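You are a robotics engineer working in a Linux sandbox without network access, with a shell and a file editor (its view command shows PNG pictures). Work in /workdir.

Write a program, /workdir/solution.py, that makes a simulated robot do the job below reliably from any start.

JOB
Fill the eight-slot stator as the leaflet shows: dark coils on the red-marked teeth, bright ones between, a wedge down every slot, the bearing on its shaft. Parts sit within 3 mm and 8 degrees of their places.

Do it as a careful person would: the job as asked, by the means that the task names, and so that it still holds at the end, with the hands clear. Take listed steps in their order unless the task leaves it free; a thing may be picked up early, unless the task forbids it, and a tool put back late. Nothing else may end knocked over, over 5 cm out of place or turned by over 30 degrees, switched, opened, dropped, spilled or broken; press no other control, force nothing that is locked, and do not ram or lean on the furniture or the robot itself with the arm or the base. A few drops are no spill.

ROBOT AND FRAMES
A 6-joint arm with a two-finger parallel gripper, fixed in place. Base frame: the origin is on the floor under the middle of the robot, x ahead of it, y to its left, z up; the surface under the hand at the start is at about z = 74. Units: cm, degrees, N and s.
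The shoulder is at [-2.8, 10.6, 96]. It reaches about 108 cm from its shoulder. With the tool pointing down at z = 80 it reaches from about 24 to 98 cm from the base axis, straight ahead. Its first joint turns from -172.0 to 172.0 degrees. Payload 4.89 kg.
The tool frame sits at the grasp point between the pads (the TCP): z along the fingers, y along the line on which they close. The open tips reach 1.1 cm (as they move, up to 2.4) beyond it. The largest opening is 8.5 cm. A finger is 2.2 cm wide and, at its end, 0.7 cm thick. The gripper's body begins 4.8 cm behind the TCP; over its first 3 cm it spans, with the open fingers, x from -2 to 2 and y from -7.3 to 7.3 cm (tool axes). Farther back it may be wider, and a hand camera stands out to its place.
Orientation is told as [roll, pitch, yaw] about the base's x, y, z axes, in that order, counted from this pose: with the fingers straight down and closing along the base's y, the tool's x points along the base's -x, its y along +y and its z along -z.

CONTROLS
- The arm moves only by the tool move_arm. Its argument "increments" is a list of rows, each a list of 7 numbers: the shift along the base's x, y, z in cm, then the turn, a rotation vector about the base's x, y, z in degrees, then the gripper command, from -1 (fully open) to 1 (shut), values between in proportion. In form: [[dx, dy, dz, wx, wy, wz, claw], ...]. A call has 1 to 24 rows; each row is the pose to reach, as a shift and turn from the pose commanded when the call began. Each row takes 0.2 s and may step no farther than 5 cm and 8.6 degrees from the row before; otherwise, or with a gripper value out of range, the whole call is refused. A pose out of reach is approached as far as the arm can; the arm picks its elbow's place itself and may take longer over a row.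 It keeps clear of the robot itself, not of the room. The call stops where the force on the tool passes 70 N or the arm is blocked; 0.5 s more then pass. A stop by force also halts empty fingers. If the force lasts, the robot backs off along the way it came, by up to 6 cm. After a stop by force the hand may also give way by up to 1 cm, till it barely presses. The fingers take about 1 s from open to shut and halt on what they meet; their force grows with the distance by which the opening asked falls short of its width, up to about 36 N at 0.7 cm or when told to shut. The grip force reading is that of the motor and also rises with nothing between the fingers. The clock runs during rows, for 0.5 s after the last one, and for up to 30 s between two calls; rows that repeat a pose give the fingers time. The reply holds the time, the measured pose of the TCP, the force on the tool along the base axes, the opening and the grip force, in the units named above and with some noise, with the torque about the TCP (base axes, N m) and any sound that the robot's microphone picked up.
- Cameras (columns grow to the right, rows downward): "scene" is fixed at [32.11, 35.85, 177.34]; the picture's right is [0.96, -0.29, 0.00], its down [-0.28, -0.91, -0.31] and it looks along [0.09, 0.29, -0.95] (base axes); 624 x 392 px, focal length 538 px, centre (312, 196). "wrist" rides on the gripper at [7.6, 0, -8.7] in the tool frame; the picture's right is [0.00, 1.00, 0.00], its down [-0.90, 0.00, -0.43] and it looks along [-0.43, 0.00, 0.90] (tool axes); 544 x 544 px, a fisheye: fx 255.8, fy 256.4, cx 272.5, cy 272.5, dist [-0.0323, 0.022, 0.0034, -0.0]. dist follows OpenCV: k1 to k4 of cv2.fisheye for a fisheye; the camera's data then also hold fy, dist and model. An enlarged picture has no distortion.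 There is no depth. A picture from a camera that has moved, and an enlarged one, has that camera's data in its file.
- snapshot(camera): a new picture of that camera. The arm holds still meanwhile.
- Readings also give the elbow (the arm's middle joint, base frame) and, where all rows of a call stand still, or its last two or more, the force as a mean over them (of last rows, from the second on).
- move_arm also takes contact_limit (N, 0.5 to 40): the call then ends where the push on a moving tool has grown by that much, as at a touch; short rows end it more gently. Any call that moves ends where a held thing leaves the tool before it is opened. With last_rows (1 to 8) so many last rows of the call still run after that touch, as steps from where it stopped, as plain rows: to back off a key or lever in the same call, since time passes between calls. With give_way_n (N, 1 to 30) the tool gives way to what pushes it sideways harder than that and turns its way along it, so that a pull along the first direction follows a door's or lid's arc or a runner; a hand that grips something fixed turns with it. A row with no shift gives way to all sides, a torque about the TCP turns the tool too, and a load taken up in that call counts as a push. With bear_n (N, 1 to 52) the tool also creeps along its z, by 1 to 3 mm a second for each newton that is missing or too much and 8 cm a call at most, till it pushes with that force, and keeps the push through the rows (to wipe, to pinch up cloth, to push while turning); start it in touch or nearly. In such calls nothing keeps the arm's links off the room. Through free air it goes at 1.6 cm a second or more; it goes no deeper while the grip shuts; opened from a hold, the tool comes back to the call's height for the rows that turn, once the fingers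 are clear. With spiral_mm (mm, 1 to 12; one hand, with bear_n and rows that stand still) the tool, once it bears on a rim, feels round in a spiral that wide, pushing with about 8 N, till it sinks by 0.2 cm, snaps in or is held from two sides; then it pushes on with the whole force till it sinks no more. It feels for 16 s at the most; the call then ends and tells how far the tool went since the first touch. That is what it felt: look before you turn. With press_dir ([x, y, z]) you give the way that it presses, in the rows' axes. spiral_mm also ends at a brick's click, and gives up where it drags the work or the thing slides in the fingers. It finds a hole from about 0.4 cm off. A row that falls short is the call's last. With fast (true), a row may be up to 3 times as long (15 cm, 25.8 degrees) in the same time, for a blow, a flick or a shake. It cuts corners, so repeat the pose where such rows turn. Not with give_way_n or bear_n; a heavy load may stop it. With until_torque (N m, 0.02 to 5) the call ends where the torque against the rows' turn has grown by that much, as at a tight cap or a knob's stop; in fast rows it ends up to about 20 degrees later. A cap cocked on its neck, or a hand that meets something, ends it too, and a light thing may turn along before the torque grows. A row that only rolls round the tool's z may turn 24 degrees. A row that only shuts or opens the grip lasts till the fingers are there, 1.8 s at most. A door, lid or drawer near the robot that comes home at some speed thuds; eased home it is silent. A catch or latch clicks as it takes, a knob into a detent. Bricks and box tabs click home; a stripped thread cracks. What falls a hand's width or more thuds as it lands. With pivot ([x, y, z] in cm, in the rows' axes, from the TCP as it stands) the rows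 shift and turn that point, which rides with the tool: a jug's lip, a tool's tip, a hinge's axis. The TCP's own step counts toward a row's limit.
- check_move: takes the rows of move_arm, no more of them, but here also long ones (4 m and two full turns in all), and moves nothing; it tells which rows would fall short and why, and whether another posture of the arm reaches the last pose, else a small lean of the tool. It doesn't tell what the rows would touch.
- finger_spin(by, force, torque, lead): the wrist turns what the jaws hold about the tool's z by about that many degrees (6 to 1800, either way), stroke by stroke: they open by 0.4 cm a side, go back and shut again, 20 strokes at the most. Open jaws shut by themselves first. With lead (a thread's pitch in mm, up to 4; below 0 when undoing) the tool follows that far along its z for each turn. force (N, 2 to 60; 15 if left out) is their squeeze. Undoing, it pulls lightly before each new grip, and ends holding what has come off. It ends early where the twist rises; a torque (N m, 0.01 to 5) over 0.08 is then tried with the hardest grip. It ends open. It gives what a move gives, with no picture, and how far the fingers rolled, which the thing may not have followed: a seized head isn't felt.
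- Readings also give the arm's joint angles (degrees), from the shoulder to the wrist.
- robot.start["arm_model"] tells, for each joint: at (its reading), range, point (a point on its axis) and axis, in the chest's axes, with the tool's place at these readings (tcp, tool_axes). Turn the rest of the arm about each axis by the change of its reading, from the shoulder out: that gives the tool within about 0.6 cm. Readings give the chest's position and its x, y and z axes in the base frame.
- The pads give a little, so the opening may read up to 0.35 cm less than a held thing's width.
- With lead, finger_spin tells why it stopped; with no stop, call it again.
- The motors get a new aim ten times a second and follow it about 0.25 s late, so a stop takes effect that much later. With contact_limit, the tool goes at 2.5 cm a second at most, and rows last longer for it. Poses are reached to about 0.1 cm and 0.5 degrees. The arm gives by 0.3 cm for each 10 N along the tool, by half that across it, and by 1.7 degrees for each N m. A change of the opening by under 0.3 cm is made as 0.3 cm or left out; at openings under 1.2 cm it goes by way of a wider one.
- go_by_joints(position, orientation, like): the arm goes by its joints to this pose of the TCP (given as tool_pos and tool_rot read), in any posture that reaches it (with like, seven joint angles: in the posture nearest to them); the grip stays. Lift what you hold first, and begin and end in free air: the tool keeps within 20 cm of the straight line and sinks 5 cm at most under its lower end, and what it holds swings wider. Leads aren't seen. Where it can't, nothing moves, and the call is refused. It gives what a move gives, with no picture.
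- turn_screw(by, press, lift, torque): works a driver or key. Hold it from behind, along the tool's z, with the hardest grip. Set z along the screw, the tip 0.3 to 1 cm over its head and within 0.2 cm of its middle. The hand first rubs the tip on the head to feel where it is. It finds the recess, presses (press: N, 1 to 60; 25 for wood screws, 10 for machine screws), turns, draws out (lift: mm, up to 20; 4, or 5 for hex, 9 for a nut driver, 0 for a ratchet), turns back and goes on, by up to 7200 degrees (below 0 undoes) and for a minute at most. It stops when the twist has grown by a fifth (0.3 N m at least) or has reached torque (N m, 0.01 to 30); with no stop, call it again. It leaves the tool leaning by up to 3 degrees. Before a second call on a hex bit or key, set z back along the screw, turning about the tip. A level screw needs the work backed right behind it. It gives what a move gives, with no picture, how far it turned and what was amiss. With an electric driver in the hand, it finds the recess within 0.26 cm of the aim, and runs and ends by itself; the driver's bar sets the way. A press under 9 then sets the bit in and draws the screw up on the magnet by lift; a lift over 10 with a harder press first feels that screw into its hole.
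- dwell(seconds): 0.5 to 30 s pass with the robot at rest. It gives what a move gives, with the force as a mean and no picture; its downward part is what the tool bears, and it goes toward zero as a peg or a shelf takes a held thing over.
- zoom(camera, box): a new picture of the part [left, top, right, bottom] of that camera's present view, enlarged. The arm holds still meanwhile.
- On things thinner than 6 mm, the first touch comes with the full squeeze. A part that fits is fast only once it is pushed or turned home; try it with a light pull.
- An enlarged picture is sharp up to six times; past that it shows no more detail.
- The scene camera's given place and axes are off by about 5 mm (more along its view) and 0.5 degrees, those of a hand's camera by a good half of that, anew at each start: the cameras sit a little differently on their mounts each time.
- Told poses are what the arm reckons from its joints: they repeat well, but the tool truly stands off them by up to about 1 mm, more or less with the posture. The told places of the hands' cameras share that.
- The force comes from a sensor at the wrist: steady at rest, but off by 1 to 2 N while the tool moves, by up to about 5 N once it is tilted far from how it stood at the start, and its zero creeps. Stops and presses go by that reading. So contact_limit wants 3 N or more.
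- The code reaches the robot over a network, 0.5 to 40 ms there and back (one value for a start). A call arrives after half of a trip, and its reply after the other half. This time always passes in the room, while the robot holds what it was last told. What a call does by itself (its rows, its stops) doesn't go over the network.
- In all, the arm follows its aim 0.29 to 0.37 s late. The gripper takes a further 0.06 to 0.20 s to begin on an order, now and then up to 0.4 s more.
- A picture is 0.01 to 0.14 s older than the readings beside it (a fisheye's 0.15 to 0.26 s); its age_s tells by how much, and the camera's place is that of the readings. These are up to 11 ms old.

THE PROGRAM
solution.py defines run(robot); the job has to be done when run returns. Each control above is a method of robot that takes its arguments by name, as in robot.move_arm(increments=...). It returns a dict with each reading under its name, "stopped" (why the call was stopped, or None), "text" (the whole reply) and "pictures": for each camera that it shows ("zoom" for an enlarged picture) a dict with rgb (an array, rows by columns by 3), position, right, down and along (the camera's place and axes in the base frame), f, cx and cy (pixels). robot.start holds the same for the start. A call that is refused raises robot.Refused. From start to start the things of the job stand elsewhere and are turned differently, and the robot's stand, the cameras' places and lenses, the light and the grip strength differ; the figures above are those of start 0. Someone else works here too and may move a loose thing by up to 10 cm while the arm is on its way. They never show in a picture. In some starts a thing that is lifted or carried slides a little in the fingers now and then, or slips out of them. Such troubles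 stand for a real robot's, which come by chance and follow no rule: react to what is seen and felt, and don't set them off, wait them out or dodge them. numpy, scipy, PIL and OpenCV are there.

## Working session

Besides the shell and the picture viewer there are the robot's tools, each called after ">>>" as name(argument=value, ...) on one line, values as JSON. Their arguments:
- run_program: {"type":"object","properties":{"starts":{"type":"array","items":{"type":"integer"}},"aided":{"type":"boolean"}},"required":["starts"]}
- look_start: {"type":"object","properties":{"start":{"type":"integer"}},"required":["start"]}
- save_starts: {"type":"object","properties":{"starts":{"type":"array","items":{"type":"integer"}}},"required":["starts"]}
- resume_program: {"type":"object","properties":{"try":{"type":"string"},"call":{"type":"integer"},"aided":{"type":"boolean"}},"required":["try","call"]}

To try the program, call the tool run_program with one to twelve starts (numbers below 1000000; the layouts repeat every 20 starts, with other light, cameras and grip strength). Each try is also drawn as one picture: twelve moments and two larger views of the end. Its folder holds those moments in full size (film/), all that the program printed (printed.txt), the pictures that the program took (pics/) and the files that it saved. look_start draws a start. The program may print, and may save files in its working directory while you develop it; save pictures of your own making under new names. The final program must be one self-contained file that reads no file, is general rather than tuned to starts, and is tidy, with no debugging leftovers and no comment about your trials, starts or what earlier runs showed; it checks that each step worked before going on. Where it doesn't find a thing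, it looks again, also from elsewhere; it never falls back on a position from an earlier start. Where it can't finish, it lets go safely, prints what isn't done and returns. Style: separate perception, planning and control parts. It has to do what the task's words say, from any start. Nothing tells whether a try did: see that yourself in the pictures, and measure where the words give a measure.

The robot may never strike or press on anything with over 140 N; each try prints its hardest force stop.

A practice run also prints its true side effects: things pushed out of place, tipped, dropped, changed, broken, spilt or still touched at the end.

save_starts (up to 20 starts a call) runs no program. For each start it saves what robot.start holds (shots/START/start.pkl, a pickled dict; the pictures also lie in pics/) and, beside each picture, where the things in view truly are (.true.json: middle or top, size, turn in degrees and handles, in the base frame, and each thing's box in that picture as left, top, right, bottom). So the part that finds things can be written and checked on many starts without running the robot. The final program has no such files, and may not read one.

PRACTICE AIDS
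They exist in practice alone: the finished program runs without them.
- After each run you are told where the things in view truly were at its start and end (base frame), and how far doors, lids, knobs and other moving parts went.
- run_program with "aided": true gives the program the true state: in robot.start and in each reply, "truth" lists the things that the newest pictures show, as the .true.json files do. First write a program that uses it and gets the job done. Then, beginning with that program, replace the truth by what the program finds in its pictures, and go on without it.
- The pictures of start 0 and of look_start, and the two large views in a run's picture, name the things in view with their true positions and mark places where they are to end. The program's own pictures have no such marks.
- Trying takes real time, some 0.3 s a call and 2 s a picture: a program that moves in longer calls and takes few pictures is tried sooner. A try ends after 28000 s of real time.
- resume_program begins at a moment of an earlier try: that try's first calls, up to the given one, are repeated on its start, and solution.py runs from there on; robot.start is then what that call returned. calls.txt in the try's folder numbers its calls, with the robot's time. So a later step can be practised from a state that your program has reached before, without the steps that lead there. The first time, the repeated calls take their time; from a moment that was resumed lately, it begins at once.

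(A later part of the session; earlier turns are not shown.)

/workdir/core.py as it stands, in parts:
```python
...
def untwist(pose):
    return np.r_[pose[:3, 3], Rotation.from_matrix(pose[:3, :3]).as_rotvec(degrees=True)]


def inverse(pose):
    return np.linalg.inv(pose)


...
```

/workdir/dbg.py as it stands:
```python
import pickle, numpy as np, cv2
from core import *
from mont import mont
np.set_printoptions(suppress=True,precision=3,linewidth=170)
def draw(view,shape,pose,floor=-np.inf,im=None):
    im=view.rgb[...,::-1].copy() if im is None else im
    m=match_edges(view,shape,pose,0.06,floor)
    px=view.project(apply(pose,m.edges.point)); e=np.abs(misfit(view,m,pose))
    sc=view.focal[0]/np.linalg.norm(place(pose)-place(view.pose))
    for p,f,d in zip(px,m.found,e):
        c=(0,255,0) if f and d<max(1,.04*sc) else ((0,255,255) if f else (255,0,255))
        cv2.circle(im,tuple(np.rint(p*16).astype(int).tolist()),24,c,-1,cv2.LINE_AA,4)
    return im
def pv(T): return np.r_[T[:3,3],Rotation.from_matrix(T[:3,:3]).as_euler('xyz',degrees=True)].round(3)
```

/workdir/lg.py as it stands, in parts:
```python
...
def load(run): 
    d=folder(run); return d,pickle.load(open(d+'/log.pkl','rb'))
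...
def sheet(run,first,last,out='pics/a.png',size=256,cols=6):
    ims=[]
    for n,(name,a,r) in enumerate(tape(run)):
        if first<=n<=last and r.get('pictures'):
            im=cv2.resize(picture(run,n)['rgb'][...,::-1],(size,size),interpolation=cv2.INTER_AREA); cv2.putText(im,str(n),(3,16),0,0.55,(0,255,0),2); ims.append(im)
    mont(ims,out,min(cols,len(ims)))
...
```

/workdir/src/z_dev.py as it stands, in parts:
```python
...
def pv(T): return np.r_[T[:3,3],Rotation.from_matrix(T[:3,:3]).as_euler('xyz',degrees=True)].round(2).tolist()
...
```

>>> run_program(starts=[101,103,106,109,112,116,119,104,107,113,118,100], aided=false)

```text
start 101: the program ran to its end; ended at 902 s after 668 calls; force stops 0; side effects: none; picture: runs/026_start101/film.png
truly, at the start (base frame, cm): dark running coil middle [13.1, 88.0, 77.4], turned 45.0 degrees; broad bamboo wedge middle [46.3, 54.8, 76.8], turned 45.0 degrees; bright starting coil middle [18.0, 93.0, 77.4], turned 45.0 degrees; broad bamboo wedge middle [49.9, 51.3, 76.8], turned 45.0 degrees; dark running coil middle [21.6, 89.4, 77.4], turned 45.0 degrees; broad bamboo wedge middle [53.4, 47.7, 76.8], turned 45.0 degrees; bright starting coil middle [16.6, 84.5, 77.4], turned 45.0 degrees; broad bamboo wedge middle [56.9, 44.2, 76.8], turned 45.0 degrees; dark running coil middle [20.2, 81.0, 77.4], turned 45.0 degrees; broad bamboo wedge middle [51.3, 59.8, 76.8], turned 45.0 degrees; bright starting coil middle [25.1, 85.9, 77.4], turned 45.0 degrees; broad bamboo wedge middle [54.8, 56.2, 76.8], turned 45.0 degrees; dark running coil middle [28.6, 82.4, 77.4], turned 45.0 degrees; broad bamboo wedge middle [58.3, 52.7, 76.8], turned 45.0 degrees; bright starting coil middle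 [23.7, 77.4, 77.4], turned 45.0 degrees; broad bamboo wedge middle [61.9, 49.1, 76.8], turned 45.0 degrees
truly, at the end (base frame, cm): dark running coil middle [33.2, 70.3, 82.1], turned -48.0 degrees; broad bamboo wedge middle [29.1, 51.6, 75.6], turned -24.0 degrees; bright starting coil middle [35.8, 62.2, 82.1], turned 88.0 degrees; broad bamboo wedge middle [34.2, 72.3, 82.8], turned 111.0 degrees; dark running coil middle [39.5, 63.4, 82.1], turned -48.0 degrees; broad bamboo wedge middle [38.4, 72.2, 82.8], turned 65.0 degrees; bright starting coil middle [40.4, 67.0, 82.1], turned 0.0 degrees; broad bamboo wedge middle [41.2, 69.1, 82.8], turned 20.0 degrees; dark running coil middle [39.2, 70.1, 82.1], turned 42.0 degrees; broad bamboo wedge middle [51.3, 59.8, 76.8], turned 45.0 degrees; bright starting coil middle [31.8, 67.4, 82.1], turned -3.0 degrees; broad bamboo wedge middle [54.8, 56.2, 76.8], turned 45.0 degrees; dark running coil middle [32.9, 64.4, 82.1], turned 41.0 degrees; broad bamboo wedge middle [58.3, 52.7, 76.8], turned 45.0 degrees; bright starting coil middle [36.2, 71.4, 82.1], turned 87.0 degrees; broad bamboo wedge middle [61.9, 49.1, 76.8], turned 45.0 degrees
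Stopped: the bright coil on tooth 8 does not go home
Not done: bright coil on tooth 8, wedge on slot 7, wedge on slot 5, wedge on slot 4, wedge on slot 3, wedge on slot 6, bearing on the shaft
real 1319 [(172, 'lost')]

start 103: the program ran to its end; ended at 1004 s after 803 calls; force stops 0; side effects: none; picture: runs/026_start103/film.png
truly, at the start (base frame, cm): dark running coil middle [9.5, 77.4, 77.4], turned 45.0 degrees; broad bamboo wedge middle [42.8, 44.2, 76.8], turned 45.0 degrees; bright starting coil middle [14.5, 82.4, 77.4], turned 45.0 degrees; broad bamboo wedge middle [46.3, 40.7, 76.8], turned 45.0 degrees; dark running coil middle [18.0, 78.8, 77.4], turned 45.0 degrees; broad bamboo wedge middle [49.9, 37.1, 76.8], turned 45.0 degrees; bright starting coil middle [13.1, 73.9, 77.4], turned 45.0 degrees; broad bamboo wedge middle [53.4, 33.6, 76.8], turned 45.0 degrees; dark running coil middle [16.6, 70.4, 77.4], turned 45.0 degrees; broad bamboo wedge middle [47.7, 49.1, 76.8], turned 45.0 degrees; bright starting coil middle [21.6, 75.3, 77.4], turned 45.0 degrees; broad bamboo wedge middle [51.3, 45.6, 76.8], turned 45.0 degrees; dark running coil middle [25.1, 71.8, 77.4], turned 45.0 degrees; broad bamboo wedge middle [54.8, 42.1, 76.8], turned 45.0 degrees; bright starting coil middle [20.2, 66.8, 77.4], turned 45.0 degrees; broad bamboo wedge middle [58.3, 38.5, 76.8], turned 45.0 degrees
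truly, at the end (base frame, cm): dark running coil middle [29.7, 59.6, 82.1], turned -45.0 degrees; broad bamboo wedge middle [30.5, 61.6, 82.8], turned 112.0 degrees; bright starting coil middle [32.5, 52.4, 82.1], turned 90.0 degrees; broad bamboo wedge middle [34.7, 61.6, 82.8], turned 67.0 degrees; dark running coil middle [35.6, 53.6, 82.1], turned -46.0 degrees; broad bamboo wedge middle [37.6, 58.7, 82.8], turned 21.0 degrees; bright starting coil middle [36.8, 56.6, 82.1], turned 0.0 degrees; broad bamboo wedge middle [37.6, 54.5, 82.8], turned 157.0 degrees; dark running coil middle [35.6, 59.6, 82.1], turned 44.0 degrees; broad bamboo wedge middle [27.5, 58.7, 82.8], turned -23.0 degrees; bright starting coil middle [28.4, 56.6, 82.1], turned 0.0 degrees; broad bamboo wedge middle [27.5, 54.5, 82.8], turned 22.0 degrees; dark running coil middle [29.6, 53.6, 82.1], turned 45.0 degrees; broad bamboo wedge middle [30.4, 51.6, 82.8], turned 67.0 degrees; bright starting coil middle [32.6, 60.8, 82.1], turned 90.0 degrees; broad bamboo wedge middle [34.6, 51.5, 82.8], turned 113.0 degrees
The stator is filled.
real 1428 []

start 106: the program ran to its end; ended at 1065 s after 802 calls; force stops 0; side effects: none; picture: runs/026_start106/film.png
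truly, at the start (base frame, cm): dark running coil middle [56.5, 48.0, 77.4], turned 0.0 degrees; broad bamboo wedge middle [56.5, 1.0, 76.8], turned 0.0 degrees; bright starting coil middle [63.5, 48.0, 77.4], turned 0.0 degrees; broad bamboo wedge middle [56.5, -4.0, 76.8], turned 0.0 degrees; dark running coil middle [63.5, 43.0, 77.4], turned 0.0 degrees; broad bamboo wedge middle [56.5, -9.0, 76.8], turned 0.0 degrees; bright starting coil middle [56.5, 43.0, 77.4], turned 0.0 degrees; broad bamboo wedge middle [56.5, -14.0, 76.8], turned 0.0 degrees; dark running coil middle [56.5, 38.0, 77.4], turned 0.0 degrees; broad bamboo wedge middle [63.5, 1.0, 76.8], turned 0.0 degrees; bright starting coil middle [63.5, 38.0, 77.4], turned 0.0 degrees; broad bamboo wedge middle [63.5, -4.0, 76.8], turned 0.0 degrees; dark running coil middle [63.5, 33.0, 77.4], turned 0.0 degrees; broad bamboo wedge middle [63.5, -9.0, 76.8], turned 0.0 degrees; bright starting coil middle [56.5, 33.0, 77.4], turned 0.0 degrees; broad bamboo wedge middle [63.5, -14.0, 76.8], turned 0.0 degrees
truly, at the end (base frame, cm): dark running coil middle [57.9, 21.3, 82.1], turned -89.0 degrees; broad bamboo wedge middle [63.0, 19.2, 82.8], turned 22.0 degrees; bright starting coil middle [55.1, 14.0, 82.1], turned 46.0 degrees; broad bamboo wedge middle [63.1, 15.0, 82.8], turned -22.0 degrees; dark running coil middle [58.1, 12.8, 82.1], turned -89.0 degrees; broad bamboo wedge middle [60.0, 22.1, 82.8], turned 68.0 degrees; bright starting coil middle [61.0, 14.0, 82.1], turned -44.0 degrees; broad bamboo wedge middle [60.1, 12.0, 82.8], turned 113.0 degrees; dark running coil middle [62.2, 17.1, 82.1], turned 1.0 degrees; broad bamboo wedge middle [53.0, 14.9, 82.8], turned 24.0 degrees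; bright starting coil middle [54.9, 19.9, 82.1], turned -44.0 degrees; broad bamboo wedge middle [52.9, 19.1, 82.8], turned -22.0 degrees; dark running coil middle [53.8, 16.9, 82.1], turned 1.0 degrees; broad bamboo wedge middle [55.8, 22.1, 82.8], turned 114.0 degrees; bright starting coil middle [61.0, 20.0, 82.1], turned 46.0 degrees; broad bamboo wedge middle [56.0, 12.0, 82.8], turned 69.0 degrees
The stator is filled.
real 1528 [(214, 'held'), (258, 'held'), (755, 'held')]

start 109: the program ran to its end; ended at 1044 s after 833 calls; force stops 0; side effects: none; picture: runs/026_start109/film.png
truly, at the start (base frame, cm): dark running coil middle [56.5, 48.0, 77.4], turned 0.0 degrees; broad bamboo wedge middle [56.5, 1.0, 76.8], turned 0.0 degrees; bright starting coil middle [63.5, 48.0, 77.4], turned 0.0 degrees; broad bamboo wedge middle [56.5, -4.0, 76.8], turned 0.0 degrees; dark running coil middle [63.5, 43.0, 77.4], turned 0.0 degrees; broad bamboo wedge middle [56.5, -9.0, 76.8], turned 0.0 degrees; bright starting coil middle [56.5, 43.0, 77.4], turned 0.0 degrees; broad bamboo wedge middle [56.5, -14.0, 76.8], turned 0.0 degrees; dark running coil middle [56.5, 38.0, 77.4], turned 0.0 degrees; broad bamboo wedge middle [63.5, 1.0, 76.8], turned 0.0 degrees; bright starting coil middle [63.5, 38.0, 77.4], turned 0.0 degrees; broad bamboo wedge middle [63.5, -4.0, 76.8], turned 0.0 degrees; dark running coil middle [63.5, 33.0, 77.4], turned 0.0 degrees; broad bamboo wedge middle [63.5, -9.0, 76.8], turned 0.0 degrees; bright starting coil middle [56.5, 33.0, 77.4], turned 0.0 degrees; broad bamboo wedge middle [63.5, -14.0, 76.8], turned 0.0 degrees
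truly, at the end (base frame, cm): dark running coil middle [58.1, 21.3, 82.1], turned -90.0 degrees; broad bamboo wedge middle [63.0, 19.1, 82.8], turned 22.0 degrees; bright starting coil middle [55.0, 20.0, 82.1], turned -45.0 degrees; broad bamboo wedge middle [63.0, 15.0, 82.8], turned -23.0 degrees; dark running coil middle [57.9, 12.8, 82.1], turned -90.0 degrees; broad bamboo wedge middle [60.1, 22.1, 82.8], turned 67.0 degrees; bright starting coil middle [61.1, 14.1, 82.1], turned -45.0 degrees; broad bamboo wedge middle [60.0, 12.0, 82.8], turned 112.0 degrees; dark running coil middle [62.2, 17.1, 82.1], turned 0.0 degrees; broad bamboo wedge middle [53.0, 15.0, 82.8], turned 22.0 degrees; bright starting coil middle [55.1, 14.1, 82.1], turned 45.0 degrees; broad bamboo wedge middle [53.0, 19.2, 82.8], turned -23.0 degrees; dark running coil middle [53.8, 17.1, 82.1], turned 0.0 degrees; broad bamboo wedge middle [56.0, 22.1, 82.8], turned 113.0 degrees; bright starting coil middle [61.0, 20.1, 82.1], turned 45.0 degrees; broad bamboo wedge middle [55.9, 12.0, 82.8], turned 67.0 degrees
The stator is filled.
real 1532 []

start 112: the program ran to its end; ended at 1436 s after 952 calls; force stops 0; side effects: none; picture: runs/026_start112/film.png
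truly, at the start (base frame, cm): dark running coil middle [56.5, 43.0, 77.4], turned 0.0 degrees; broad bamboo wedge middle [56.5, -4.0, 76.8], turned 0.0 degrees; bright starting coil middle [63.5, 43.0, 77.4], turned 0.0 degrees; broad bamboo wedge middle [56.5, -9.0, 76.8], turned 0.0 degrees; dark running coil middle [63.5, 38.0, 77.4], turned 0.0 degrees; broad bamboo wedge middle [56.5, -14.0, 76.8], turned 0.0 degrees; bright starting coil middle [56.5, 38.0, 77.4], turned 0.0 degrees; broad bamboo wedge middle [56.5, -19.0, 76.8], turned 0.0 degrees; dark running coil middle [56.5, 33.0, 77.4], turned 0.0 degrees; broad bamboo wedge middle [63.5, -4.0, 76.8], turned 0.0 degrees; bright starting coil middle [63.5, 33.0, 77.4], turned 0.0 degrees; broad bamboo wedge middle [63.5, -9.0, 76.8], turned 0.0 degrees; dark running coil middle [63.5, 28.0, 77.4], turned 0.0 degrees; broad bamboo wedge middle [63.5, -14.0, 76.8], turned 0.0 degrees; bright starting coil middle [56.5, 28.0, 77.4], turned 0.0 degrees; broad bamboo wedge middle [63.5, -19.0, 76.8], turned 0.0 degrees
truly, at the end (base frame, cm): dark running coil middle [58.1, 16.2, 82.1], turned -90.0 degrees; broad bamboo wedge middle [63.0, 14.1, 82.8], turned 23.0 degrees; bright starting coil middle [55.1, 8.9, 82.1], turned 45.0 degrees; broad bamboo wedge middle [63.1, 9.9, 82.8], turned -22.0 degrees; dark running coil middle [58.0, 7.8, 82.1], turned -90.0 degrees; broad bamboo wedge middle [60.1, 17.0, 82.8], turned 68.0 degrees; bright starting coil middle [61.1, 9.0, 82.1], turned -45.0 degrees; broad bamboo wedge middle [60.1, 7.0, 82.8], turned 113.0 degrees; dark running coil middle [62.2, 12.0, 82.1], turned 0.0 degrees; broad bamboo wedge middle [53.0, 14.0, 82.8], turned -22.0 degrees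; bright starting coil middle [55.1, 15.0, 82.1], turned -45.0 degrees; broad bamboo wedge middle [53.0, 9.9, 82.8], turned 23.0 degrees; dark running coil middle [53.8, 11.9, 82.1], turned 0.0 degrees; broad bamboo wedge middle [55.9, 17.0, 82.8], turned 113.0 degrees; bright starting coil middle [61.0, 14.9, 82.1], turned 45.0 degrees; broad bamboo wedge middle [56.0, 6.9, 82.8], turned -112.0 degrees
The stator is filled.
real 1985 [(388, 'lost'), (727, 'lost'), (751, 'held'), (769, 'held'), (809, 'lost')]

start 116: the program ran to its end; ended at 1149 s after 870 calls; force stops 0; side effects: none; picture: runs/026_start116/film.png
truly, at the start (base frame, cm): dark running coil middle [56.5, 48.0, 77.4], turned 0.0 degrees; broad bamboo wedge middle [56.5, 1.0, 76.8], turned 0.0 degrees; bright starting coil middle [63.5, 48.0, 77.4], turned 0.0 degrees; broad bamboo wedge middle [56.5, -4.0, 76.8], turned 0.0 degrees; dark running coil middle [63.5, 43.0, 77.4], turned 0.0 degrees; broad bamboo wedge middle [56.5, -9.0, 76.8], turned 0.0 degrees; bright starting coil middle [56.5, 43.0, 77.4], turned 0.0 degrees; broad bamboo wedge middle [56.5, -14.0, 76.8], turned 0.0 degrees; dark running coil middle [56.5, 38.0, 77.4], turned 0.0 degrees; broad bamboo wedge middle [63.5, 1.0, 76.8], turned 0.0 degrees; bright starting coil middle [63.5, 38.0, 77.4], turned 0.0 degrees; broad bamboo wedge middle [63.5, -4.0, 76.8], turned 0.0 degrees; dark running coil middle [63.5, 33.0, 77.4], turned 0.0 degrees; broad bamboo wedge middle [63.5, -9.0, 76.8], turned 0.0 degrees; bright starting coil middle [56.5, 33.0, 77.4], turned 0.0 degrees; broad bamboo wedge middle [63.5, -14.0, 76.8], turned 0.0 degrees
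truly, at the end (base frame, cm): dark running coil middle [58.3, 21.2, 82.1], turned -93.0 degrees; broad bamboo wedge middle [63.1, 18.9, 82.8], turned 19.0 degrees; bright starting coil middle [55.2, 20.1, 82.1], turned -48.0 degrees; broad bamboo wedge middle [62.9, 14.7, 82.8], turned -26.0 degrees; dark running coil middle [57.8, 12.8, 82.1], turned -93.0 degrees; broad bamboo wedge middle [60.4, 21.9, 82.8], turned 64.0 degrees; bright starting coil middle [60.8, 13.9, 82.1], turned -48.0 degrees; broad bamboo wedge middle [59.8, 11.9, 82.8], turned 109.0 degrees; dark running coil middle [62.2, 16.9, 82.1], turned -3.0 degrees; broad bamboo wedge middle [52.9, 15.3, 82.8], turned 19.0 degrees; bright starting coil middle [54.8, 14.3, 82.1], turned 42.0 degrees; broad bamboo wedge middle [53.1, 19.4, 82.8], turned -26.0 degrees; dark running coil middle [53.8, 17.3, 82.1], turned -3.0 degrees; broad bamboo wedge middle [56.2, 22.2, 82.8], turned 109.0 degrees; bright starting coil middle [61.2, 19.9, 82.1], turned 42.0 degrees; broad bamboo wedge middle [55.7, 12.1, 82.8], turned 64.0 degrees
The stator is filled.
real 1716 [(660, 'held')]

start 119: the program ran to its end; ended at 2222 s after 1275 calls; force stops 0; side effects: none; picture: runs/026_start119/film.png
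truly, at the start (base frame, cm): dark running coil middle [20.2, 81.0, 77.4], turned 45.0 degrees; broad bamboo wedge middle [53.4, 47.7, 76.8], turned 45.0 degrees; bright starting coil middle [25.1, 85.9, 77.4], turned 45.0 degrees; broad bamboo wedge middle [56.9, 44.2, 76.8], turned 45.0 degrees; dark running coil middle [28.6, 82.4, 77.4], turned 45.0 degrees; broad bamboo wedge middle [60.5, 40.7, 76.8], turned 45.0 degrees; bright starting coil middle [23.7, 77.4, 77.4], turned 45.0 degrees; broad bamboo wedge middle [64.0, 37.1, 76.8], turned 45.0 degrees; dark running coil middle [27.2, 73.9, 77.4], turned 45.0 degrees; broad bamboo wedge middle [58.3, 52.7, 76.8], turned 45.0 degrees; bright starting coil middle [32.2, 78.8, 77.4], turned 45.0 degrees; broad bamboo wedge middle [61.9, 49.1, 76.8], turned 45.0 degrees; dark running coil middle [35.7, 75.3, 77.4], turned 45.0 degrees; broad bamboo wedge middle [65.4, 45.6, 76.8], turned 45.0 degrees; bright starting coil middle [30.8, 70.4, 77.4], turned 45.0 degrees; broad bamboo wedge middle [68.9, 42.1, 76.8], turned 45.0 degrees
truly, at the end (base frame, cm): dark running coil middle [40.0, 62.9, 82.1], turned -41.0 degrees; broad bamboo wedge middle [44.9, 65.3, 82.8], turned 72.0 degrees; bright starting coil middle [43.5, 55.9, 82.1], turned 94.0 degrees; broad bamboo wedge middle [48.0, 62.6, 82.8], turned 26.0 degrees; dark running coil middle [46.3, 57.4, 82.1], turned 139.0 degrees; broad bamboo wedge middle [40.7, 65.0, 82.8], turned -63.0 degrees; bright starting coil middle [47.3, 60.4, 82.1], turned 4.0 degrees; broad bamboo wedge middle [48.3, 58.4, 82.8], turned -18.0 degrees; dark running coil middle [45.9, 63.3, 82.1], turned 49.0 degrees; broad bamboo wedge middle [41.4, 55.0, 82.8],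 turned 71.0 degrees; bright starting coil middle [38.9, 59.8, 82.1], turned 4.0 degrees; broad bamboo wedge middle [38.3, 57.7, 82.8], turned 27.0 degrees; dark running coil middle [40.4, 56.9, 82.1], turned 49.0 degrees; broad bamboo wedge middle [38.0, 61.9, 82.8], turned -19.0 degrees; bright starting coil middle [42.9, 64.3, 82.1], turned 94.0 degrees; broad bamboo wedge middle [45.5, 55.2, 82.8], turned 116.0 degrees
The stator is filled.
real 3054 [(335, 'held'), (426, 'held'), (516, 'held'), (530, 'held'), (551, 'lost'), (703, 'lost'), (742, 'held'), (759, 'held'), (856, 'held'), (899, 'lost')]

start 104: the program ran to its end; ended at 1032 s after 816 calls; force stops 0; side effects: none; picture: runs/026_start104/film.png
truly, at the start (base frame, cm): dark running coil middle [13.1, 73.9, 77.4], turned 45.0 degrees; broad bamboo wedge middle [46.3, 40.7, 76.8], turned 45.0 degrees; bright starting coil middle [18.0, 78.8, 77.4], turned 45.0 degrees; broad bamboo wedge middle [49.9, 37.1, 76.8], turned 45.0 degrees; dark running coil middle [21.6, 75.3, 77.4], turned 45.0 degrees; broad bamboo wedge middle [53.4, 33.6, 76.8], turned 45.0 degrees; bright starting coil middle [16.6, 70.4, 77.4], turned 45.0 degrees; broad bamboo wedge middle [56.9, 30.1, 76.8], turned 45.0 degrees; dark running coil middle [20.2, 66.8, 77.4], turned 45.0 degrees; broad bamboo wedge middle [51.3, 45.6, 76.8], turned 45.0 degrees; bright starting coil middle [25.1, 71.8, 77.4], turned 45.0 degrees; broad bamboo wedge middle [54.8, 42.1, 76.8], turned 45.0 degrees; dark running coil middle [28.6, 68.2, 77.4], turned 45.0 degrees; broad bamboo wedge middle [58.3, 38.5, 76.8], turned 45.0 degrees; bright starting coil middle [23.7, 63.3, 77.4], turned 45.0 degrees;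 broad bamboo wedge middle [61.9, 35.0, 76.8], turned 45.0 degrees
truly, at the end (base frame, cm): dark running coil middle [33.1, 56.0, 82.1], turned -45.0 degrees; broad bamboo wedge middle [38.1, 58.1, 82.8], turned 68.0 degrees; bright starting coil middle [36.1, 48.8, 82.1], turned 90.0 degrees; broad bamboo wedge middle [41.0, 55.1, 82.8], turned 22.0 degrees; dark running coil middle [39.0, 50.0, 82.1], turned -45.0 degrees; broad bamboo wedge middle [33.9, 58.0, 82.8], turned 113.0 degrees; bright starting coil middle [40.2, 53.0, 82.1], turned 0.0 degrees; broad bamboo wedge middle [41.1, 51.0, 82.8], turned 158.0 degrees; dark running coil middle [33.1, 50.0, 82.1], turned 45.0 degrees; broad bamboo wedge middle [31.0, 50.9, 82.8], turned 23.0 degrees; bright starting coil middle [31.8, 53.0, 82.1], turned 1.0 degrees; broad bamboo wedge middle [34.0, 47.9, 82.8], turned 68.0 degrees; dark running coil middle [39.0, 56.0, 82.1], turned 45.0 degrees; broad bamboo wedge middle [30.9, 55.0, 82.8], turned 157.0 degrees; bright starting coil middle [36.0, 57.2, 82.1], turned 90.0 degrees; broad bamboo wedge middle [38.2, 48.0, 82.8], turned 113.0 degrees
The stator is filled.
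real 1495 [(37, 'lost'), (731, 'held')]

start 107: the program ran to its end; ended at 2112 s after 1111 calls; force stops 0; side effects: none; picture: runs/026_start107/film.png
truly, at the start (base frame, cm): dark running coil middle [16.6, 84.5, 77.4], turned 45.0 degrees; broad bamboo wedge middle [49.9, 51.3, 76.8], turned 45.0 degrees; bright starting coil middle [21.6, 89.4, 77.4], turned 45.0 degrees; broad bamboo wedge middle [53.4, 47.7, 76.8], turned 45.0 degrees; dark running coil middle [25.1, 85.9, 77.4], turned 45.0 degrees; broad bamboo wedge middle [56.9, 44.2, 76.8], turned 45.0 degrees; bright starting coil middle [20.2, 81.0, 77.4], turned 45.0 degrees; broad bamboo wedge middle [60.5, 40.7, 76.8], turned 45.0 degrees; dark running coil middle [23.7, 77.4, 77.4], turned 45.0 degrees; broad bamboo wedge middle [54.8, 56.2, 76.8], turned 45.0 degrees; bright starting coil middle [28.6, 82.4, 77.4], turned 45.0 degrees; broad bamboo wedge middle [58.3, 52.7, 76.8], turned 45.0 degrees; dark running coil middle [32.2, 78.8, 77.4], turned 45.0 degrees; broad bamboo wedge middle [61.9, 49.1, 76.8], turned 45.0 degrees; bright starting coil middle [27.2, 73.9, 77.4], turned 45.0 degrees; broad bamboo wedge middle [65.4, 45.6, 76.8], turned 45.0 degrees
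truly, at the end (base frame, cm): dark running coil middle [36.5, 66.6, 82.1], turned 137.0 degrees; broad bamboo wedge middle [44.5, 65.9, 82.8], turned 24.0 degrees; bright starting coil middle [39.8, 59.5, 82.1], turned 92.0 degrees; broad bamboo wedge middle [41.5, 68.8, 82.8], turned 69.0 degrees; dark running coil middle [42.7, 60.8, 82.1], turned 137.0 degrees; broad bamboo wedge middle [58.9, 74.2, 75.3], turned 45.0 degrees; bright starting coil middle [43.8, 63.8, 82.1], turned 2.0 degrees; broad bamboo wedge middle [37.3, 68.6, 82.8], turned 115.0 degrees; dark running coil middle [42.5, 66.7, 82.1], turned 47.0 degrees; broad bamboo wedge middle [37.7, 58.6, 82.8], turned -110.0 degrees; bright starting coil middle [35.4, 63.5, 82.1], turned 2.0 degrees; broad bamboo wedge middle [44.7, 61.8, 82.8], turned -21.0 degrees; dark running coil middle [36.7, 60.5, 82.1], turned 47.0 degrees; broad bamboo wedge middle [34.6, 61.5, 82.8], turned 24.0 degrees; bright starting coil middle [39.5, 67.9, 82.1], turned 92.0 degrees; broad bamboo wedge middle [34.4, 65.6, 82.8], turned -21.0 degrees
Stopped: a wedge would not go to its place
Not done: wedge on slot 6, bearing on the shaft
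real 2773 [(140, 'lost'), (162, 'held'), (223, 'lost'), (486, 'held'), (579, 'lost'), (693, 'held'), (783, 'lost'), (902, 'lost'), (981, 'held')]

start 113: the program ran to its end; ended at 1224 s after 857 calls; force stops 0; side effects: none; picture: runs/026_start113/film.png
truly, at the start (base frame, cm): dark running coil middle [16.6, 91.6, 77.4], turned 45.0 degrees; broad bamboo wedge middle [49.9, 58.3, 76.8], turned 45.0 degrees; bright starting coil middle [21.6, 96.5, 77.4], turned 45.0 degrees; broad bamboo wedge middle [53.4, 54.8, 76.8], turned 45.0 degrees; dark running coil middle [25.1, 93.0, 77.4], turned 45.0 degrees; broad bamboo wedge middle [56.9, 51.3, 76.8], turned 45.0 degrees; bright starting coil middle [20.2, 88.0, 77.4], turned 45.0 degrees; broad bamboo wedge middle [60.5, 47.7, 76.8], turned 45.0 degrees; dark running coil middle [23.7, 84.5, 77.4], turned 45.0 degrees; broad bamboo wedge middle [54.8, 63.3, 76.8], turned 45.0 degrees; bright starting coil middle [28.6, 89.4, 77.4], turned 45.0 degrees; broad bamboo wedge middle [58.3, 59.7, 76.8], turned 45.0 degrees; dark running coil middle [32.2, 85.9, 77.4], turned 45.0 degrees; broad bamboo wedge middle [61.9, 56.2, 76.8], turned 45.0 degrees; bright starting coil middle [27.2, 81.0, 77.4], turned 45.0 degrees; broad bamboo wedge middle [65.4, 52.7, 76.8], turned 45.0 degrees
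truly, at the end (base frame, cm): dark running coil middle [36.4, 73.7, 82.1], turned -46.0 degrees; broad bamboo wedge middle [44.7, 68.9, 82.8], turned -20.0 degrees; bright starting coil middle [39.7, 66.5, 82.1], turned 93.0 degrees; broad bamboo wedge middle [44.5, 73.0, 82.8], turned 25.0 degrees; dark running coil middle [42.7, 67.8, 82.1], turned 137.0 degrees; broad bamboo wedge middle [41.5, 75.9, 82.8], turned 70.0 degrees; bright starting coil middle [43.8, 70.9, 82.1], turned 2.0 degrees; broad bamboo wedge middle [37.3, 75.7, 82.8], turned 115.0 degrees; dark running coil middle [42.6, 73.9, 82.1], turned 46.0 degrees; broad bamboo wedge middle [41.9, 65.8, 82.8], turned 116.0 degrees; bright starting coil middle [35.4, 70.5, 82.1], turned 2.0 degrees; broad bamboo wedge middle [37.7, 65.6, 82.8], turned 70.0 degrees; dark running coil middle [36.7, 67.6, 82.1], turned 47.0 degrees; broad bamboo wedge middle [34.7, 68.5, 82.8], turned 25.0 degrees; bright starting coil middle [39.4, 75.0, 82.1], turned 92.0 degrees; broad bamboo wedge middle [34.4, 72.7, 82.8], turned 160.0 degrees
The stator is filled.
real 1767 [(715, 'held')]

start 118: the program ran to its end; ended at 1116 s after 846 calls; force stops 0; side effects: none; picture: runs/026_start118/film.png
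truly, at the start (base frame, cm): dark running coil middle [6.0, 88.0, 77.4], turned 45.0 degrees; broad bamboo wedge middle [39.2, 54.8, 76.8], turned 45.0 degrees; bright starting coil middle [11.0, 93.0, 77.4], turned 45.0 degrees; broad bamboo wedge middle [42.8, 51.3, 76.8], turned 45.0 degrees; dark running coil middle [14.5, 89.4, 77.4], turned 45.0 degrees; broad bamboo wedge middle [46.3, 47.7, 76.8], turned 45.0 degrees; bright starting coil middle [9.5, 84.5, 77.4], turned 45.0 degrees; broad bamboo wedge middle [49.9, 44.2, 76.8], turned 45.0 degrees; dark running coil middle [13.1, 81.0, 77.4], turned 45.0 degrees; broad bamboo wedge middle [44.2, 59.8, 76.8], turned 45.0 degrees; bright starting coil middle [18.0, 85.9, 77.4], turned 45.0 degrees; broad bamboo wedge middle [47.7, 56.2, 76.8], turned 45.0 degrees; dark running coil middle [21.6, 82.4, 77.4], turned 45.0 degrees; broad bamboo wedge middle [51.3, 52.7, 76.8], turned 45.0 degrees; bright starting coil middle [16.6, 77.4, 77.4], turned 45.0 degrees; broad bamboo wedge middle [54.8, 49.1, 76.8], turned 45.0 degrees
truly, at the end (base frame, cm): dark running coil middle [25.9, 70.1, 82.1], turned -43.0 degrees; broad bamboo wedge middle [34.1, 65.3, 82.8], turned -20.0 degrees; bright starting coil middle [29.2, 63.0, 82.1], turned 92.0 degrees; broad bamboo wedge middle [26.7, 72.1, 82.8], turned 116.0 degrees; dark running coil middle [32.0, 64.3, 82.1], turned -43.0 degrees; broad bamboo wedge middle [33.9, 69.4, 82.8], turned 25.0 degrees; bright starting coil middle [33.2, 67.4, 82.1], turned 2.0 degrees; broad bamboo wedge middle [30.9, 72.3, 82.8], turned 69.0 degrees; dark running coil middle [31.9, 70.2, 82.1], turned 47.0 degrees; broad bamboo wedge middle [23.8, 69.0, 82.8], turned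 -20.0 degrees; bright starting coil middle [24.8, 67.1, 82.1], turned -178.0 degrees; broad bamboo wedge middle [31.3, 62.2, 82.8], turned 115.0 degrees; dark running coil middle [26.1, 64.1, 82.1], turned 47.0 degrees; broad bamboo wedge middle [27.1, 62.0, 82.8], turned 70.0 degrees; bright starting coil middle [28.9, 71.4, 82.1], turned 92.0 degrees; broad bamboo wedge middle [24.1, 64.9, 82.8], turned 25.0 degrees
The stator is filled.
real 1585 [(303, 'lost'), (388, 'held'), (805, 'held')]

start 100: the program ran to its end; ended at 1343 s after 931 calls; force stops 0; side effects: none; picture: runs/026_start100/film.png
truly, at the start (base frame, cm): dark running coil middle [23.7, 77.4, 77.4], turned 45.0 degrees; broad bamboo wedge middle [56.9, 44.2, 76.8], turned 45.0 degrees; bright starting coil middle [28.6, 82.4, 77.4], turned 45.0 degrees; broad bamboo wedge middle [60.5, 40.7, 76.8], turned 45.0 degrees; dark running coil middle [32.2, 78.8, 77.4], turned 45.0 degrees; broad bamboo wedge middle [64.0, 37.1, 76.8], turned 45.0 degrees; bright starting coil middle [27.2, 73.9, 77.4], turned 45.0 degrees; broad bamboo wedge middle [67.5, 33.6, 76.8], turned 45.0 degrees; dark running coil middle [30.8, 70.4, 77.4], turned 45.0 degrees; broad bamboo wedge middle [61.9, 49.1, 76.8], turned 45.0 degrees; bright starting coil middle [35.7, 75.3, 77.4], turned 45.0 degrees; broad bamboo wedge middle [65.4, 45.6, 76.8], turned 45.0 degrees; dark running coil middle [39.2, 71.8, 77.4], turned 45.0 degrees; broad bamboo wedge middle [68.9, 42.1, 76.8], turned 45.0 degrees; bright starting coil middle [34.3, 66.8, 77.4], turned 45.0 degrees; broad bamboo wedge middle [72.5, 38.5, 76.8], turned 45.0 degrees
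truly, at the end (base frame, cm): dark running coil middle [43.6, 59.5, 82.1], turned -44.0 degrees; broad bamboo wedge middle [48.7, 61.6, 82.8], turned 68.0 degrees; bright starting coil middle [46.8, 52.4, 82.1], turned 91.0 degrees; broad bamboo wedge middle [51.7, 58.7, 82.8], turned 24.0 degrees; dark running coil middle [49.7, 53.7, 82.1], turned -44.0 degrees; broad bamboo wedge middle [44.5, 61.6, 82.8], turned 113.0 degrees; bright starting coil middle [50.9, 56.6, 82.1], turned 1.0 degrees; broad bamboo wedge middle [51.8, 54.6, 82.8], turned -22.0 degrees; dark running coil middle [49.7, 59.6, 82.1], turned 46.0 degrees; broad bamboo wedge middle [41.7, 54.5, 82.8], turned 23.0 degrees; bright starting coil middle [42.5, 56.5, 82.1], turned 1.0 degrees; broad bamboo wedge middle [44.7, 51.6, 82.8], turned 69.0 degrees; dark running coil middle [43.8, 53.6, 82.1], turned 46.0 degrees; broad bamboo wedge middle [41.6, 58.6, 82.8], turned 158.0 degrees; bright starting coil middle [46.7, 60.8, 82.1], turned 91.0 degrees; broad bamboo wedge middle [48.8, 51.6, 82.8], turned 113.0 degrees
The stator is filled.
real 1858 [(390, 'lost'), (545, 'lost'), (577, 'held'), (647, 'held'), (873, 'lost')]
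```

```bash
cd /workdir; cat > ev.py <<'E'
import sys
from lg import *
d,L=load(sys.argv[1]); a,b=int(sys.argv[2]),int(sys.argv[3])
for e in L:
    if not a<=e['call']<=b: continue
    t=e['tag']; c=e['call']
    if t=='seating': print(c,t,e['seat'],untwist(e['off']).round(2),round(e['s'],2))
    elif t=='examine': print(c,t,e['kind'],'was',pv(e['was']).round(1),'found',[(pv(p).round(1),round(s,2)) for p,s in e['found']])
    elif t=='plan': print(c,t,e['plan'] and (pv(e['plan'][0]).round(1),e['plan'][1],e['plan'][3],pv(e['plan'][4]).round(1)))
    elif t=='held': print(c,t,untwist(inverse(e['hold'])@e['found']).round(2),e['slid'])
    elif t=='holdfit': print(c,t,round(e['kept'][1],2),round(e['moved'][1],2),untwist(inverse(e['kept'][0])@e['moved'][0]).round(2))
    elif t in('stays','refit'): print(c,t,None if e['off'] is None else untwist(e['off']).round(2),e.get('seen',e.get('s')))
    elif t=='search': print(c,t,[(pv(p).round(0).tolist(),round(s,2)) for p,s in e['hints']][:4])
    elif t=='event': print(c,t,(e['stopped'] or '')[:70],e['reply'].get('sound') or '')
    elif t=='survey': print(c,t,len(e['parts']))
    elif t=='drag': print(c,t,e['drag'] and (pv(e['drag'][0]).round(1),e['drag'][1]))
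    else: print(c,t,{k:(np.round(v,2).tolist() if v is not None else v) for k,v in e.items() if k not in('tag','call','pics','truth','reply')})
E
python ev.py 026_start101 470 668 | grep -v holdfit | cut -c1-190
```

```text
472 press {'against': 2.1, 'aside': 0.0, 'left': 0.04}Traceback (most recent call last):
  File "/workdir/ev.py", line 17, in <module>
    else: print(c,t,{k:(np.round(v,2).tolist() if v is not None else v) for k,v in e.items() if k not in('tag','call','pics','truth','reply')})
                        ~~~~~~~~^^^^^
    return _wrapfunc(a, 'round', decimals=decimals, out=out)
    return _wrapit(obj, method, *args, **kwds)
    result = getattr(arr, method)(*args, **kwds)
numpy._core._exceptions._UFuncOutputCastingError: Cannot cast ufunc 'multiply' output from dtype('float64') to dtype('bool') with casting rule 'same_kind'
```

```bash
cd /workdir; sed -i 's/np.round(v,2).tolist() if v is not None else v/np.round(v,2).tolist() if v is not None and not isinstance(v,(bool,np.bool_)) else v/' ev.py; python ev.py 026_start101 500 668 | grep -v -e holdfit -e examine | cut -c1-170
```

```text
502 grip {'ok': True, 'left': 0.0}
506 held [-0.05  0.   -0.06  0.2  -0.74 -0.35] False
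507 stays [-0.01  0.01 -0.   -0.   -0.    0.09] 0.49543655414523063
518 press {'against': 2.3, 'aside': 0.0, 'left': 0.07}
518 enter {'out': 1.42, 'ok': True}
529 press {'against': 0.2, 'aside': 0.0, 'left': -0.02}
534 press {'against': 6.2, 'aside': 0.0, 'left': 0.53}
534 felt {'out': 0.03, 'met': True}
539 seating slot 2 [ 0.01  0.02 -0.04 -0.19  0.34  1.31] 0.95
543 plan (array([ 46.4,  54.8,  79.2,  -0.2,  -0. , 135. ]), 1, 'slot 7', array([41.1, 65.2, 85.2, -0. ,  0.2, 68. ]))
547 grip {'ok': True, 'left': 0.0}
551 held [ 0.    0.01  0.01  0.12 -0.74  0.16] False
552 stays [-0.02 -0.06 -0.    0.    0.   -0.04] 0.5809295978110244
556 press {'against': 6.2, 'aside': 0.0, 'left': 1.71}
556 enter {'out': 3.13, 'ok': False}
559 held [-0.01  0.    0.01  0.05  0.    0.11] False
560 stays [-0.   -0.    0.    0.    0.   -0.05] 0.5928267754140408
565 press {'against': 9.1, 'aside': 0.0, 'left': 1.69}
565 enter {'out': 3.12, 'ok': False}
568 held [-0.01  0.    0.01  0.    0.01  0.06] False
570 refit [ 0.02  0.02  0.   -0.    0.    0.17] 0.8225994385420324
572 held [-0.01 -0.    0.01 -0.03 -0.06 -0.05] False
573 stays [ 0.   -0.    0.    0.    0.   -0.09] 0.5938262189911606
577 press {'against': 7.9, 'aside': 0.0, 'left': 1.7}
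577 enter {'out': 3.16, 'ok': False}
580 held [-0.01  0.    0.01  0.02 -0.01  0.07] False
581 stays [-0.02 -0.01  0.    0.    0.   -0.01] 0.6009710256280925
585 press {'against': 8.2, 'aside': 0.0, 'left': 1.7}
585 enter {'out': 3.17, 'ok': False}
588 held [-0.01 -0.    0.01 -0.1   0.04 -0.05] False
589 stays [ 0.01  0.01  0.    0.    0.   -0.02] 0.5773171273263591
593 press {'against': 7.9, 'aside': 0.0, 'left': 1.69}
593 enter {'out': 3.17, 'ok': False}
596 held [-0.01  0.    0.01 -0.06 -0.09  0.01] False
597 stays [-0.   -0.01  0.    0.    0.    0.03] 0.6095960863484483
606 press {'against': 9.9, 'aside': 0.1, 'left': 0.7}
606 enter {'out': 2.19, 'ok': False}
609 held [-0.   -0.    0.01 -0.03 -0.11 -0.04] False
610 stays [ 0.02  0.01  0.    0.    0.   -3.31] 0.6239872237186604
614 press {'against': 7.7, 'aside': 0.0, 'left': 1.7}
614 enter {'out': 3.22, 'ok': False}
617 held [ 0.01  0.01  0.01  0.09 -0.79  0.23] False
620 event stopped in row 4: the force on the tool changed by as much as was aske 
620 down {}
626 refit [ 0.    0.03  0.   -0.   -0.    0.03] 0.8424061723825388
626 seating tooth 1 [ 0.07  0.03 -0.11 -0.04 -0.46 -0.13] 0.9
626 seating tooth 2 [ 0.06  0.05 -0.1  -0.46 -0.81 -1.35] 0.86
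626 seating tooth 8 [ 0.26  0.   -0.11  0.77  0.46  1.07] 0.89
630 seating tooth 8 [ 0.28 -0.01 -0.19  0.65  0.34  1.05] 0.75
634 event stopped in row 4: the force on the tool changed by as much as was aske 
634 felt {'out': 0.71, 'met': False}
639 seating tooth 8 [ 0.28 -0.01 -0.13  0.27  1.05  1.2 ] 0.83
643 event stopped in row 5: the force on the tool changed by as much as was aske 
643 felt {'out': 0.68, 'met': False}
648 seating tooth 8 [ 0.25 -0.03 -0.12  0.44  0.11  1.68] 0.8
652 event stopped in row 4: the force on the tool changed by as much as was aske 
652 felt {'out': 0.63, 'met': False}
657 seating tooth 8 [ 0.2  -0.02 -0.16  0.9   0.97  1.4 ] 0.79
661 event stopped in row 4: the force on the tool changed by as much as was aske 
661 felt {'out': 0.64, 'met': False}
666 seating tooth 8 [ 0.19 -0.04 -0.17  0.66  1.08  1.72] 0.8
668 end {}
```

```bash
cd /workdir; python ev.py 026_start101 0 499 | grep -v -e holdfit -e examine -e press -e 'plan' -e grip -e stays -e held| cut -c1-130 | tail -48; python - <<'E'
from lg import *
sheet('026_start101',549,668,size=250,cols=6)
E
```

```text
13 stator {'pose': [[0.71, -0.71, 0.0, 36.09], [0.71, 0.71, 0.0, 67.19], [0.0, 0.0, 1.0, 83.27], [0.0, 0.0, 0.0, 1.0]], 'offset': 
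27 survey 18
50 enter {'out': 1.37, 'ok': True}
67 felt {'out': -0.1, 'met': True}
72 seating tooth 1 [ 0.01  0.01 -0.17  0.13 -0.27  0.15] 0.75
95 enter {'out': 1.45, 'ok': True}
112 felt {'out': -0.09, 'met': True}
117 seating tooth 5 [-0.07  0.   -0.21  1.91  0.13 -0.27] 0.78
140 enter {'out': 1.5, 'ok': True}
156 felt {'out': -0.02, 'met': True}
161 seating tooth 3 [ 0.03 -0.01 -0.22 -0.71 -0.62  0.21] 0.83
172 lost {}
177 search [([35.0, 85.0, 76.0, 0.0, -0.0, 27.0], np.float64(0.95))]
204 enter {'out': 1.42, 'ok': True}
220 felt {'out': -0.02, 'met': True}
225 seating tooth 7 [-0.07 -0.03 -0.26  0.14  1.15 -0.23] 0.78
248 enter {'out': 1.47, 'ok': True}
263 felt {'out': -0.06, 'met': True}
268 seating tooth 2 [ 0.02  0.03 -0.12 -0.5  -0.42 -0.12] 0.77
291 enter {'out': 1.37, 'ok': True}
308 felt {'out': -0.09, 'met': True}
313 seating tooth 8 [-0.06  0.02 -0.13 -0.23 -0.58 -0.11] 0.87
336 enter {'out': 1.46, 'ok': True}
351 felt {'out': 0.08, 'met': True}
356 seating tooth 4 [ 0.07 -0.   -0.14 -0.03  0.94  0.17] 0.81
378 enter {'out': 1.64, 'ok': True}
395 felt {'out': -0.03, 'met': True}
400 seating tooth 6 [-0.03 -0.   -0.12 -0.23 -0.09  0.29] 0.84
402 refit [0.01 0.11 0.   0.   0.   0.27] 0.9999999999999999
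402 seating tooth 1 [-0.    0.   -0.1   0.36 -0.53  0.36] 0.93
402 seating tooth 2 [-0.01  0.02 -0.12 -0.2  -0.04 -0.47] 0.88
402 seating tooth 8 [-0.02  0.03 -0.11  0.28  0.48 -0.67] 0.8
402 seating tooth 5 [ 0.    0.02 -0.11 -0.46 -0.07  0.12] 0.95
402 seating tooth 3 [-0.01  0.02 -0.1  -0.49 -0.21 -0.24] 0.95
402 seating tooth 7 [-0.02 -0.03 -0.11  0.58  0.38  0.15] 0.93
402 seating tooth 4 [-0.    0.03 -0.1  -0.5   0.43  0.03] 0.92
402 seating tooth 6 [-0.02  0.03 -0.09 -0.11  0.22  0.32] 0.91
426 enter {'out': 1.33, 'ok': True}
442 felt {'out': 0.03, 'met': True}
447 seating slot 1 [ 0.03 -0.04 -0.12 -0.04  0.45  0.14] 0.87
472 enter {'out': 1.3, 'ok': True}
488 felt {'out': 0.02, 'met': True}
493 seating slot 8 [ 0.01 -0.04 -0.09 -0.05  0.25  0.19] 0.88
```

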